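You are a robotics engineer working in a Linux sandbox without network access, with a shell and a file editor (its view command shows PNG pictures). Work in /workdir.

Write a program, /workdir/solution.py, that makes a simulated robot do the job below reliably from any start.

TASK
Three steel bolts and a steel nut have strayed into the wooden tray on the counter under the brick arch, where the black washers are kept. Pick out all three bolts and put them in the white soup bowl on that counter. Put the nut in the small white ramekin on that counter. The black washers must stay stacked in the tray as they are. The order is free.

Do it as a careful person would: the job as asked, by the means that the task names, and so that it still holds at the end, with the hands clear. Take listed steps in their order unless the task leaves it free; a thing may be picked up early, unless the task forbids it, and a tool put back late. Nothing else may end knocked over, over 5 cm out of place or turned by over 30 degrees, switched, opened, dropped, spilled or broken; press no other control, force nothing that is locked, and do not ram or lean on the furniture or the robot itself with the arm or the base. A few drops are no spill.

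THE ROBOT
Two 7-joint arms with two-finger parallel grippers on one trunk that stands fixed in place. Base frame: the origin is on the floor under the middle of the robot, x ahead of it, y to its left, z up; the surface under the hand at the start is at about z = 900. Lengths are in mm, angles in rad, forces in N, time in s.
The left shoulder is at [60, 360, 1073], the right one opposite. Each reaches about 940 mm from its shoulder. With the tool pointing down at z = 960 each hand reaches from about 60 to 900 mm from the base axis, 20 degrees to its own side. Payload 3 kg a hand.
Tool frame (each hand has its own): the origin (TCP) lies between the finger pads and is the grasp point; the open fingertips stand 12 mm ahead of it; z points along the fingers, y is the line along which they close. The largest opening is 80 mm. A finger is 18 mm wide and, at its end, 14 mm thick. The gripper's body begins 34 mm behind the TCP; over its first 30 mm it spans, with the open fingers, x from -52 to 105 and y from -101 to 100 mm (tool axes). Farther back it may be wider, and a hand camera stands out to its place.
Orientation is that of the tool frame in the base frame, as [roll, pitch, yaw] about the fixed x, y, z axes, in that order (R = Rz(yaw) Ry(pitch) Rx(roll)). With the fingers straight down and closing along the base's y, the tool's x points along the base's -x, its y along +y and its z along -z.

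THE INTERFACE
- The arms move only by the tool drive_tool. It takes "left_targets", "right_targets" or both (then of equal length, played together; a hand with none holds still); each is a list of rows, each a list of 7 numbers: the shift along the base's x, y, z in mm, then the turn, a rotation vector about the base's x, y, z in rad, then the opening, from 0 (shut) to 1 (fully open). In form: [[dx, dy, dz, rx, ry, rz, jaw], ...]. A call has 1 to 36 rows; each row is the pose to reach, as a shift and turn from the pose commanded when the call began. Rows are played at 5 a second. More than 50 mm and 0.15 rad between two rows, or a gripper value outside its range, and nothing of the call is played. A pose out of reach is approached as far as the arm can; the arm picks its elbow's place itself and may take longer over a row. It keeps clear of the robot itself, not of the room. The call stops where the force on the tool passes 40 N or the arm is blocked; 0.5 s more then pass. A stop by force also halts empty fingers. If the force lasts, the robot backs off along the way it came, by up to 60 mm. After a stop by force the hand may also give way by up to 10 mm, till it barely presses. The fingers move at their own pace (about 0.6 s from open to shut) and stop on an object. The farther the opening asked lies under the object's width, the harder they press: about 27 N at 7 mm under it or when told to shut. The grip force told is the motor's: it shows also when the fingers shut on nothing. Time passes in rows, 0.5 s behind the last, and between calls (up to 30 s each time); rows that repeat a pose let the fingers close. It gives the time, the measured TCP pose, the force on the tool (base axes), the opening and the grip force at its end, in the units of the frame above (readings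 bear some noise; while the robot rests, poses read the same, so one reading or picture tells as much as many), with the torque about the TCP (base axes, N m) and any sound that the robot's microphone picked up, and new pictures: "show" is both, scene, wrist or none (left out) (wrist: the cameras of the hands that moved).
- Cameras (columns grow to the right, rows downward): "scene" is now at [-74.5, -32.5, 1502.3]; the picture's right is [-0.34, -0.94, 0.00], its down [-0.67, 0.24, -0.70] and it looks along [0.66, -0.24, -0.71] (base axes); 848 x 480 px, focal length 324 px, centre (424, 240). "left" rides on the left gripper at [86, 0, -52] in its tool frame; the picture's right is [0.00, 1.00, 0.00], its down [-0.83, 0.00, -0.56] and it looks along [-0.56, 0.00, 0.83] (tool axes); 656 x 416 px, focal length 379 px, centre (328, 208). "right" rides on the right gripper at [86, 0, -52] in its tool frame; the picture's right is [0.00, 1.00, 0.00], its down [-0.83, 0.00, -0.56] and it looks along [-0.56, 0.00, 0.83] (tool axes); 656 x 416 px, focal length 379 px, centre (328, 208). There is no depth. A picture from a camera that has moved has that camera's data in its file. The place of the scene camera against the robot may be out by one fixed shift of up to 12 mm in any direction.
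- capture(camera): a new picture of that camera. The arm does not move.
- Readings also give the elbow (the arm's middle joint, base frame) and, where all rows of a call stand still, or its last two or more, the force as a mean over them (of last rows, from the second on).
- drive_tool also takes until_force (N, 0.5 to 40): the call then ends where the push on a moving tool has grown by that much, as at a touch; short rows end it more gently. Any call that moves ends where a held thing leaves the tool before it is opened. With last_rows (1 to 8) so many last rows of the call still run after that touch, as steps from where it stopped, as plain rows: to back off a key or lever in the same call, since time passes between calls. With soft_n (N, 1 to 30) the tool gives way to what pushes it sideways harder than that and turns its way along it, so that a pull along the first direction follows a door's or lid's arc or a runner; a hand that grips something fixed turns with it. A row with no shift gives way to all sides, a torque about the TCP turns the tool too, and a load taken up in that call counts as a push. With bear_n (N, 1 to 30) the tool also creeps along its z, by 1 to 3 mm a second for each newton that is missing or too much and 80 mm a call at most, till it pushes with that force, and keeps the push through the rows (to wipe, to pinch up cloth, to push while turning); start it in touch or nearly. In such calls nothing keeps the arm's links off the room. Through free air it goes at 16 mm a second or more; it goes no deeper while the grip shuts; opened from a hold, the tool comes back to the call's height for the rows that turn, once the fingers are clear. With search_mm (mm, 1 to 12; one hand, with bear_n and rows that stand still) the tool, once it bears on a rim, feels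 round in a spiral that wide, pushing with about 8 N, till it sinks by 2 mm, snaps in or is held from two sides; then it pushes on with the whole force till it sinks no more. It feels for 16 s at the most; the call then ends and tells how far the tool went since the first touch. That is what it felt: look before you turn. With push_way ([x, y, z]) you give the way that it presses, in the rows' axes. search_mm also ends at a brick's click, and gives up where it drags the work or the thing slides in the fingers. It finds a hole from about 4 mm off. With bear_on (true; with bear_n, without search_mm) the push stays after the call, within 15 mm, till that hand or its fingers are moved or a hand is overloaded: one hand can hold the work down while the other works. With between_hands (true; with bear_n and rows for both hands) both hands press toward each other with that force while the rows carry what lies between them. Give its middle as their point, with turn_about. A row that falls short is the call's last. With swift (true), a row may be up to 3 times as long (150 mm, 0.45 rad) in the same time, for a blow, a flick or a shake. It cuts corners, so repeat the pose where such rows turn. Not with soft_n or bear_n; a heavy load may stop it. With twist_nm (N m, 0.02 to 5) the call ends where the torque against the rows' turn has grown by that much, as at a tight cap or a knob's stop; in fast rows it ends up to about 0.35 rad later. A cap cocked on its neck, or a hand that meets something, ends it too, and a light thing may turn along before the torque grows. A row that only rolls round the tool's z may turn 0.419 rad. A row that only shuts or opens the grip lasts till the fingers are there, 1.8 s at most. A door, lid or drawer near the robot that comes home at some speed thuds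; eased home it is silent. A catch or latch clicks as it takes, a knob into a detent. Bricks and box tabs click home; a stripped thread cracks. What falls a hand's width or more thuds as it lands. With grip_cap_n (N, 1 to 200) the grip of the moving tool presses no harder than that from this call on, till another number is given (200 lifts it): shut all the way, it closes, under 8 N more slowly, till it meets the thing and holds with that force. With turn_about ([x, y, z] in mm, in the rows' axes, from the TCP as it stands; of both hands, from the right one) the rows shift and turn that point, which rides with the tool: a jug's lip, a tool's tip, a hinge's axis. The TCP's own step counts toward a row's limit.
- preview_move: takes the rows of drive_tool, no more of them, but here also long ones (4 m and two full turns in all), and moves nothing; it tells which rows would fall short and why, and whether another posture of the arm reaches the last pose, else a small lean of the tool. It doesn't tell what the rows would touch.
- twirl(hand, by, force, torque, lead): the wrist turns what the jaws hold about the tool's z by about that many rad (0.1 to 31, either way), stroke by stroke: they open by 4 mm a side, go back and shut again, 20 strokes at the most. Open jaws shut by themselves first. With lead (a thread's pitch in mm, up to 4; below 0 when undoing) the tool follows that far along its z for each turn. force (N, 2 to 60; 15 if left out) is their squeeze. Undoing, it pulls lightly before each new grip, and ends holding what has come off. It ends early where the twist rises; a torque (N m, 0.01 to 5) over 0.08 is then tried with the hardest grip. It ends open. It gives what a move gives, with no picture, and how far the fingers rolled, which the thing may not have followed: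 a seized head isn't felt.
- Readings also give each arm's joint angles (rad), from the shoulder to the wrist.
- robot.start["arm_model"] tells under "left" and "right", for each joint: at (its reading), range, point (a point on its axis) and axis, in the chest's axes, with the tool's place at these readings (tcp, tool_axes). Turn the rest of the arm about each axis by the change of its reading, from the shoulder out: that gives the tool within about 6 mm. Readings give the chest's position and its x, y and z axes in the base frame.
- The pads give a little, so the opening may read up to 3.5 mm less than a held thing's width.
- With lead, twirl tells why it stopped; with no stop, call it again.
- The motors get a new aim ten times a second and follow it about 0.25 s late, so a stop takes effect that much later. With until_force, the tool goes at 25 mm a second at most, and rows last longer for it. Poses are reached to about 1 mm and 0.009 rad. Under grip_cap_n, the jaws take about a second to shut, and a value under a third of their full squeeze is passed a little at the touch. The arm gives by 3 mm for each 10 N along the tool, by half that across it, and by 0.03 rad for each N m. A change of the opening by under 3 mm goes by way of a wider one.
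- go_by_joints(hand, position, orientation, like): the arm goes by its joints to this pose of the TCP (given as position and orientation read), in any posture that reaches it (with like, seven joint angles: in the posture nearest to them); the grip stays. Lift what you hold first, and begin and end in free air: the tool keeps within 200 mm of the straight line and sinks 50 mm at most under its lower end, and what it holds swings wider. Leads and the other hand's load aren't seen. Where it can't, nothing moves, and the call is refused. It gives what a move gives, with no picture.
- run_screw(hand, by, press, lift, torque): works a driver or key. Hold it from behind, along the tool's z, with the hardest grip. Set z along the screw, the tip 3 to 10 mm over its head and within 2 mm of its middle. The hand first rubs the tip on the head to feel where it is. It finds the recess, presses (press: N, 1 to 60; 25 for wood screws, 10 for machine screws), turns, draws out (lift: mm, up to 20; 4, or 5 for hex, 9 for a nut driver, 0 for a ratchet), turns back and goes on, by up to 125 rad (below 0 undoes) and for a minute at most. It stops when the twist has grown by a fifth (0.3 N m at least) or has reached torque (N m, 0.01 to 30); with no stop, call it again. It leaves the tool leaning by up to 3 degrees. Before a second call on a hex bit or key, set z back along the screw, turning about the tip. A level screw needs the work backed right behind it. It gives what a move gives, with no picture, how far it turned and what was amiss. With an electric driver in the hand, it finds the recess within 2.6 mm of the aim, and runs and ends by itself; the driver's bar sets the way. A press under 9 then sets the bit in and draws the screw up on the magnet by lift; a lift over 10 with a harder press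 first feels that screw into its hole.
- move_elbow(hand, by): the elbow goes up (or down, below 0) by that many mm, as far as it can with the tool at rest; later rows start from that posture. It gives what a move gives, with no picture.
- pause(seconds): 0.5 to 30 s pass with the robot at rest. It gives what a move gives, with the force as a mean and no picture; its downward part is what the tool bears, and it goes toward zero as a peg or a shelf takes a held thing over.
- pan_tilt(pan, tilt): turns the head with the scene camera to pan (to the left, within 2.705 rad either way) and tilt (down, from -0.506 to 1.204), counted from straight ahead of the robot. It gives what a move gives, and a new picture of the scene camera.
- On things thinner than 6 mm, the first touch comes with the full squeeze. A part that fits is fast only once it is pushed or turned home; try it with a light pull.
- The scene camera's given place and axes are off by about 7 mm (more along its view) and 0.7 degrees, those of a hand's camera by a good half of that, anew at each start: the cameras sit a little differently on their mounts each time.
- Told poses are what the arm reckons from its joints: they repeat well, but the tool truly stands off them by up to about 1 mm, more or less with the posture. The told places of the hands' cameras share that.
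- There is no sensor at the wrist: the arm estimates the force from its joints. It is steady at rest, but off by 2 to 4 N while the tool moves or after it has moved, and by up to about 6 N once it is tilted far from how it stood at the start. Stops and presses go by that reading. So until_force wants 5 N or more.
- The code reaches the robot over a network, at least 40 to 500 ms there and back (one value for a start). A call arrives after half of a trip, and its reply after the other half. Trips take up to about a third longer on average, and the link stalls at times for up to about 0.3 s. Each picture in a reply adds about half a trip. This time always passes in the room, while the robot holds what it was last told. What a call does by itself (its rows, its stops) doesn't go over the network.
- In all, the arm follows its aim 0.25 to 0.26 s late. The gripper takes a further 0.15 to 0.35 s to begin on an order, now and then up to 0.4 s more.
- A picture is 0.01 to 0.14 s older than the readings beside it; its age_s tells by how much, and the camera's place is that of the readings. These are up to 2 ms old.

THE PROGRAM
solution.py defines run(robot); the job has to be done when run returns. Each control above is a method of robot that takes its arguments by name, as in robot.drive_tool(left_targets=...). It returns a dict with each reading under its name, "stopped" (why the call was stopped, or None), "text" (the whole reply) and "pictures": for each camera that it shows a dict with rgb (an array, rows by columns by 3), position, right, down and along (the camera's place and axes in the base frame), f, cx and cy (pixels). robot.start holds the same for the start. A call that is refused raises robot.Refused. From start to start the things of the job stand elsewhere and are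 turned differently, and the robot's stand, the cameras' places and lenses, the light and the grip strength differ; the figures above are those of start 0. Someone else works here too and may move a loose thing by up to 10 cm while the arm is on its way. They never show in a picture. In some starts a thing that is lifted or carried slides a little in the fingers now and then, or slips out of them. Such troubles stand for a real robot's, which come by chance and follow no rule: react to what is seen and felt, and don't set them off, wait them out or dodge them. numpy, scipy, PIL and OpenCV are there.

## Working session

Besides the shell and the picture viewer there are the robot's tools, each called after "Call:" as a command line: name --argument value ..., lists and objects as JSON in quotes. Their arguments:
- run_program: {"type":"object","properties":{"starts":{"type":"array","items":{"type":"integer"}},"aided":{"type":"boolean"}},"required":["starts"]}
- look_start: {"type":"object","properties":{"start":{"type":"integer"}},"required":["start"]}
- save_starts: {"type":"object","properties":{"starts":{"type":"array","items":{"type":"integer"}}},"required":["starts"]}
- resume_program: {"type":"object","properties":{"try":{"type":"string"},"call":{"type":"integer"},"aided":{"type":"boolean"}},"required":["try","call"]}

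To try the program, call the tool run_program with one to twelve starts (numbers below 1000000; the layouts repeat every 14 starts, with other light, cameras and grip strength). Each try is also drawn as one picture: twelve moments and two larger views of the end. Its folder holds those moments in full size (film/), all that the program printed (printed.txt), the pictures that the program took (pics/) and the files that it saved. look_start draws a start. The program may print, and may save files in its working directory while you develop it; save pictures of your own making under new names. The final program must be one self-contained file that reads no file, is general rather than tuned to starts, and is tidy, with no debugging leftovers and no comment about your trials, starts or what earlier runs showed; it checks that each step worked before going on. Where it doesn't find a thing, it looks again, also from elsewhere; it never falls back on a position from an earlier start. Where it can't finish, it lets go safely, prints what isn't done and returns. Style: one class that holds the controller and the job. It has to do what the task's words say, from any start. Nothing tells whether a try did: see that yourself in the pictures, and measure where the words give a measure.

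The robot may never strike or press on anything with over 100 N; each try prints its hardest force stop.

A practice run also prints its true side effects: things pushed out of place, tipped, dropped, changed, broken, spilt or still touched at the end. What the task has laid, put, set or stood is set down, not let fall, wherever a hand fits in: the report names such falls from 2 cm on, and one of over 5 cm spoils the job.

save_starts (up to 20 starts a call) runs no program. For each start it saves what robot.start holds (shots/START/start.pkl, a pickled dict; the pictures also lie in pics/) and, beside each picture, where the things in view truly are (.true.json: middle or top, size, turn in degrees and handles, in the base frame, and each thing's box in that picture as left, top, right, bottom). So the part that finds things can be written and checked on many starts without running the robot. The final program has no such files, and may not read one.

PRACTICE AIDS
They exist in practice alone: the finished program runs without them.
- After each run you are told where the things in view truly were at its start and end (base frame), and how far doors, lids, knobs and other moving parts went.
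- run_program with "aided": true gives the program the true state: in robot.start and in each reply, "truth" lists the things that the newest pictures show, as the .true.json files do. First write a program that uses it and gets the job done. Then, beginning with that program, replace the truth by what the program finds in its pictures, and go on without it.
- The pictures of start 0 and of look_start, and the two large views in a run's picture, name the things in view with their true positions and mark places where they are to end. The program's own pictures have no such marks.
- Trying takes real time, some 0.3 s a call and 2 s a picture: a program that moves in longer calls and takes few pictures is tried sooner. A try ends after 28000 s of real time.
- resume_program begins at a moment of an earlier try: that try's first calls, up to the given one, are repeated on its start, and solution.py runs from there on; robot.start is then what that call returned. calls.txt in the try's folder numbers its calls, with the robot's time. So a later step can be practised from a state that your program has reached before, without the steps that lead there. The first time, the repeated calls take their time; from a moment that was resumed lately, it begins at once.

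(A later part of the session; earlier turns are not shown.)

View /workdir/dbg/m.png

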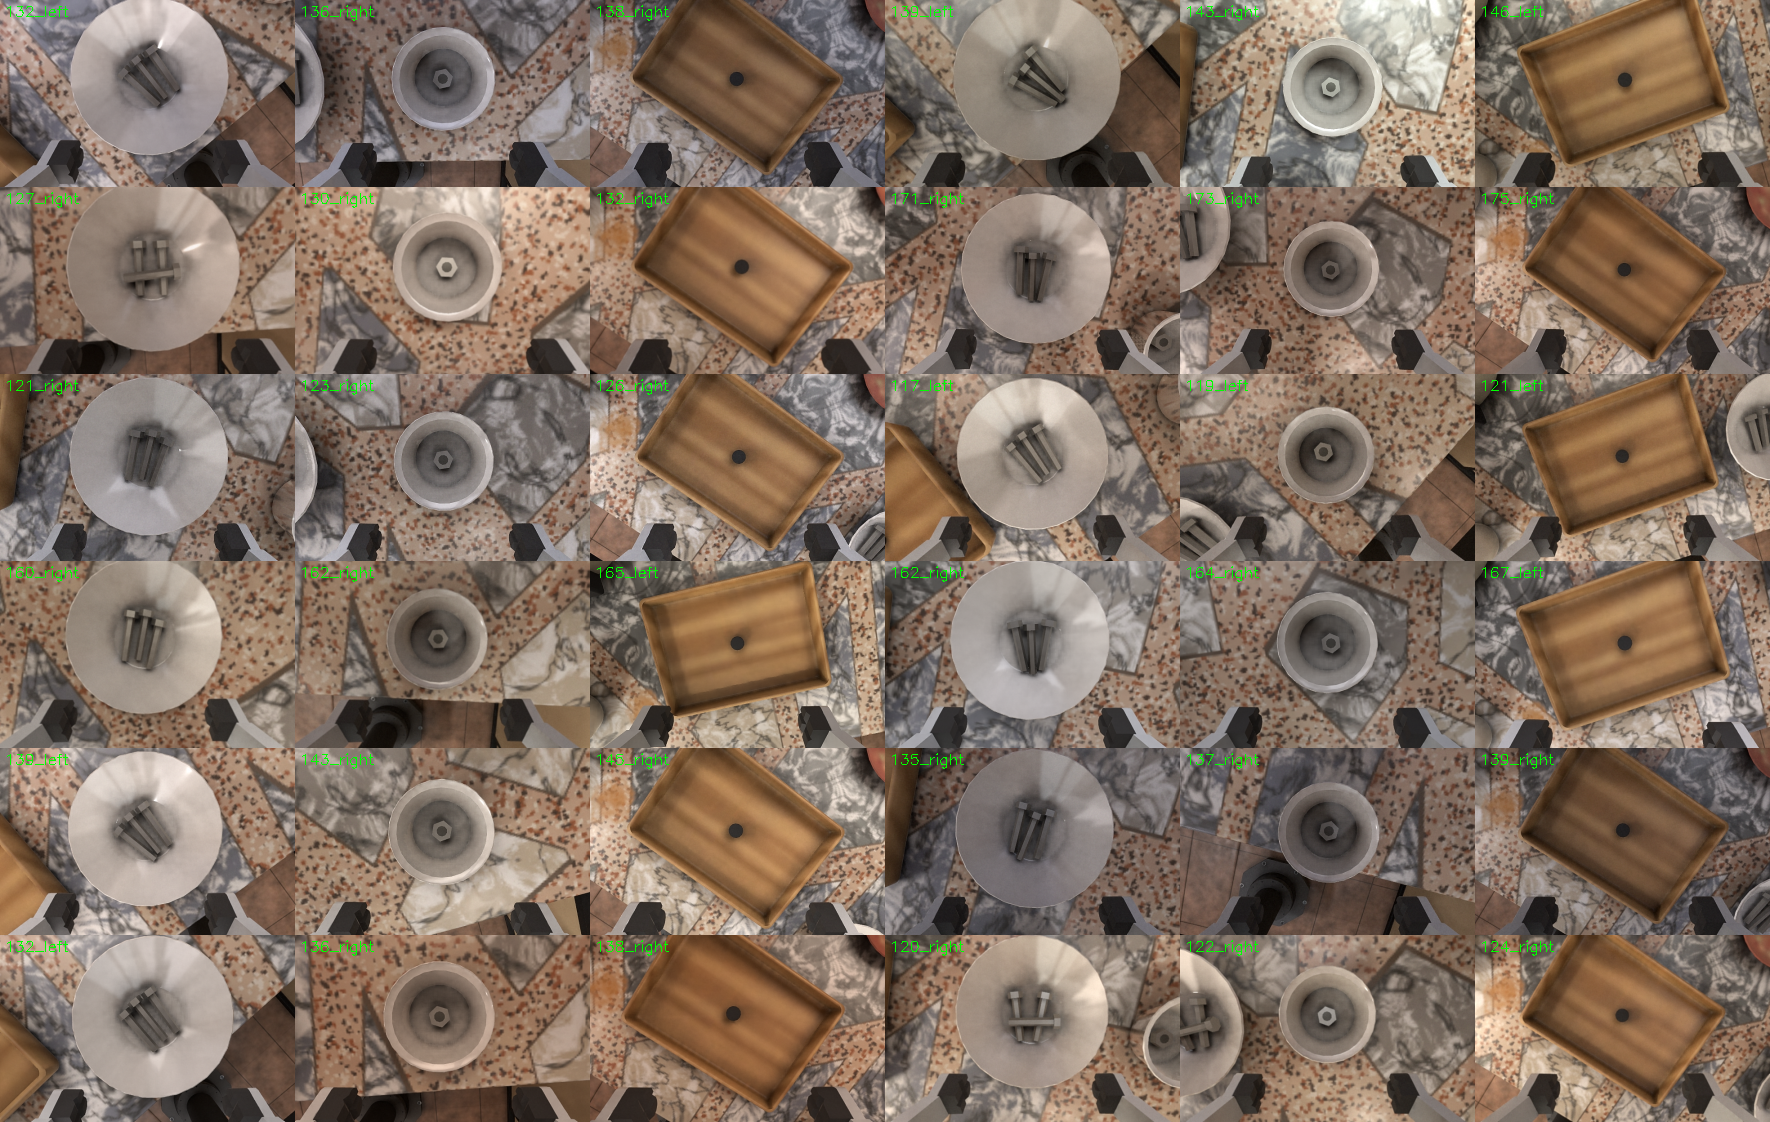

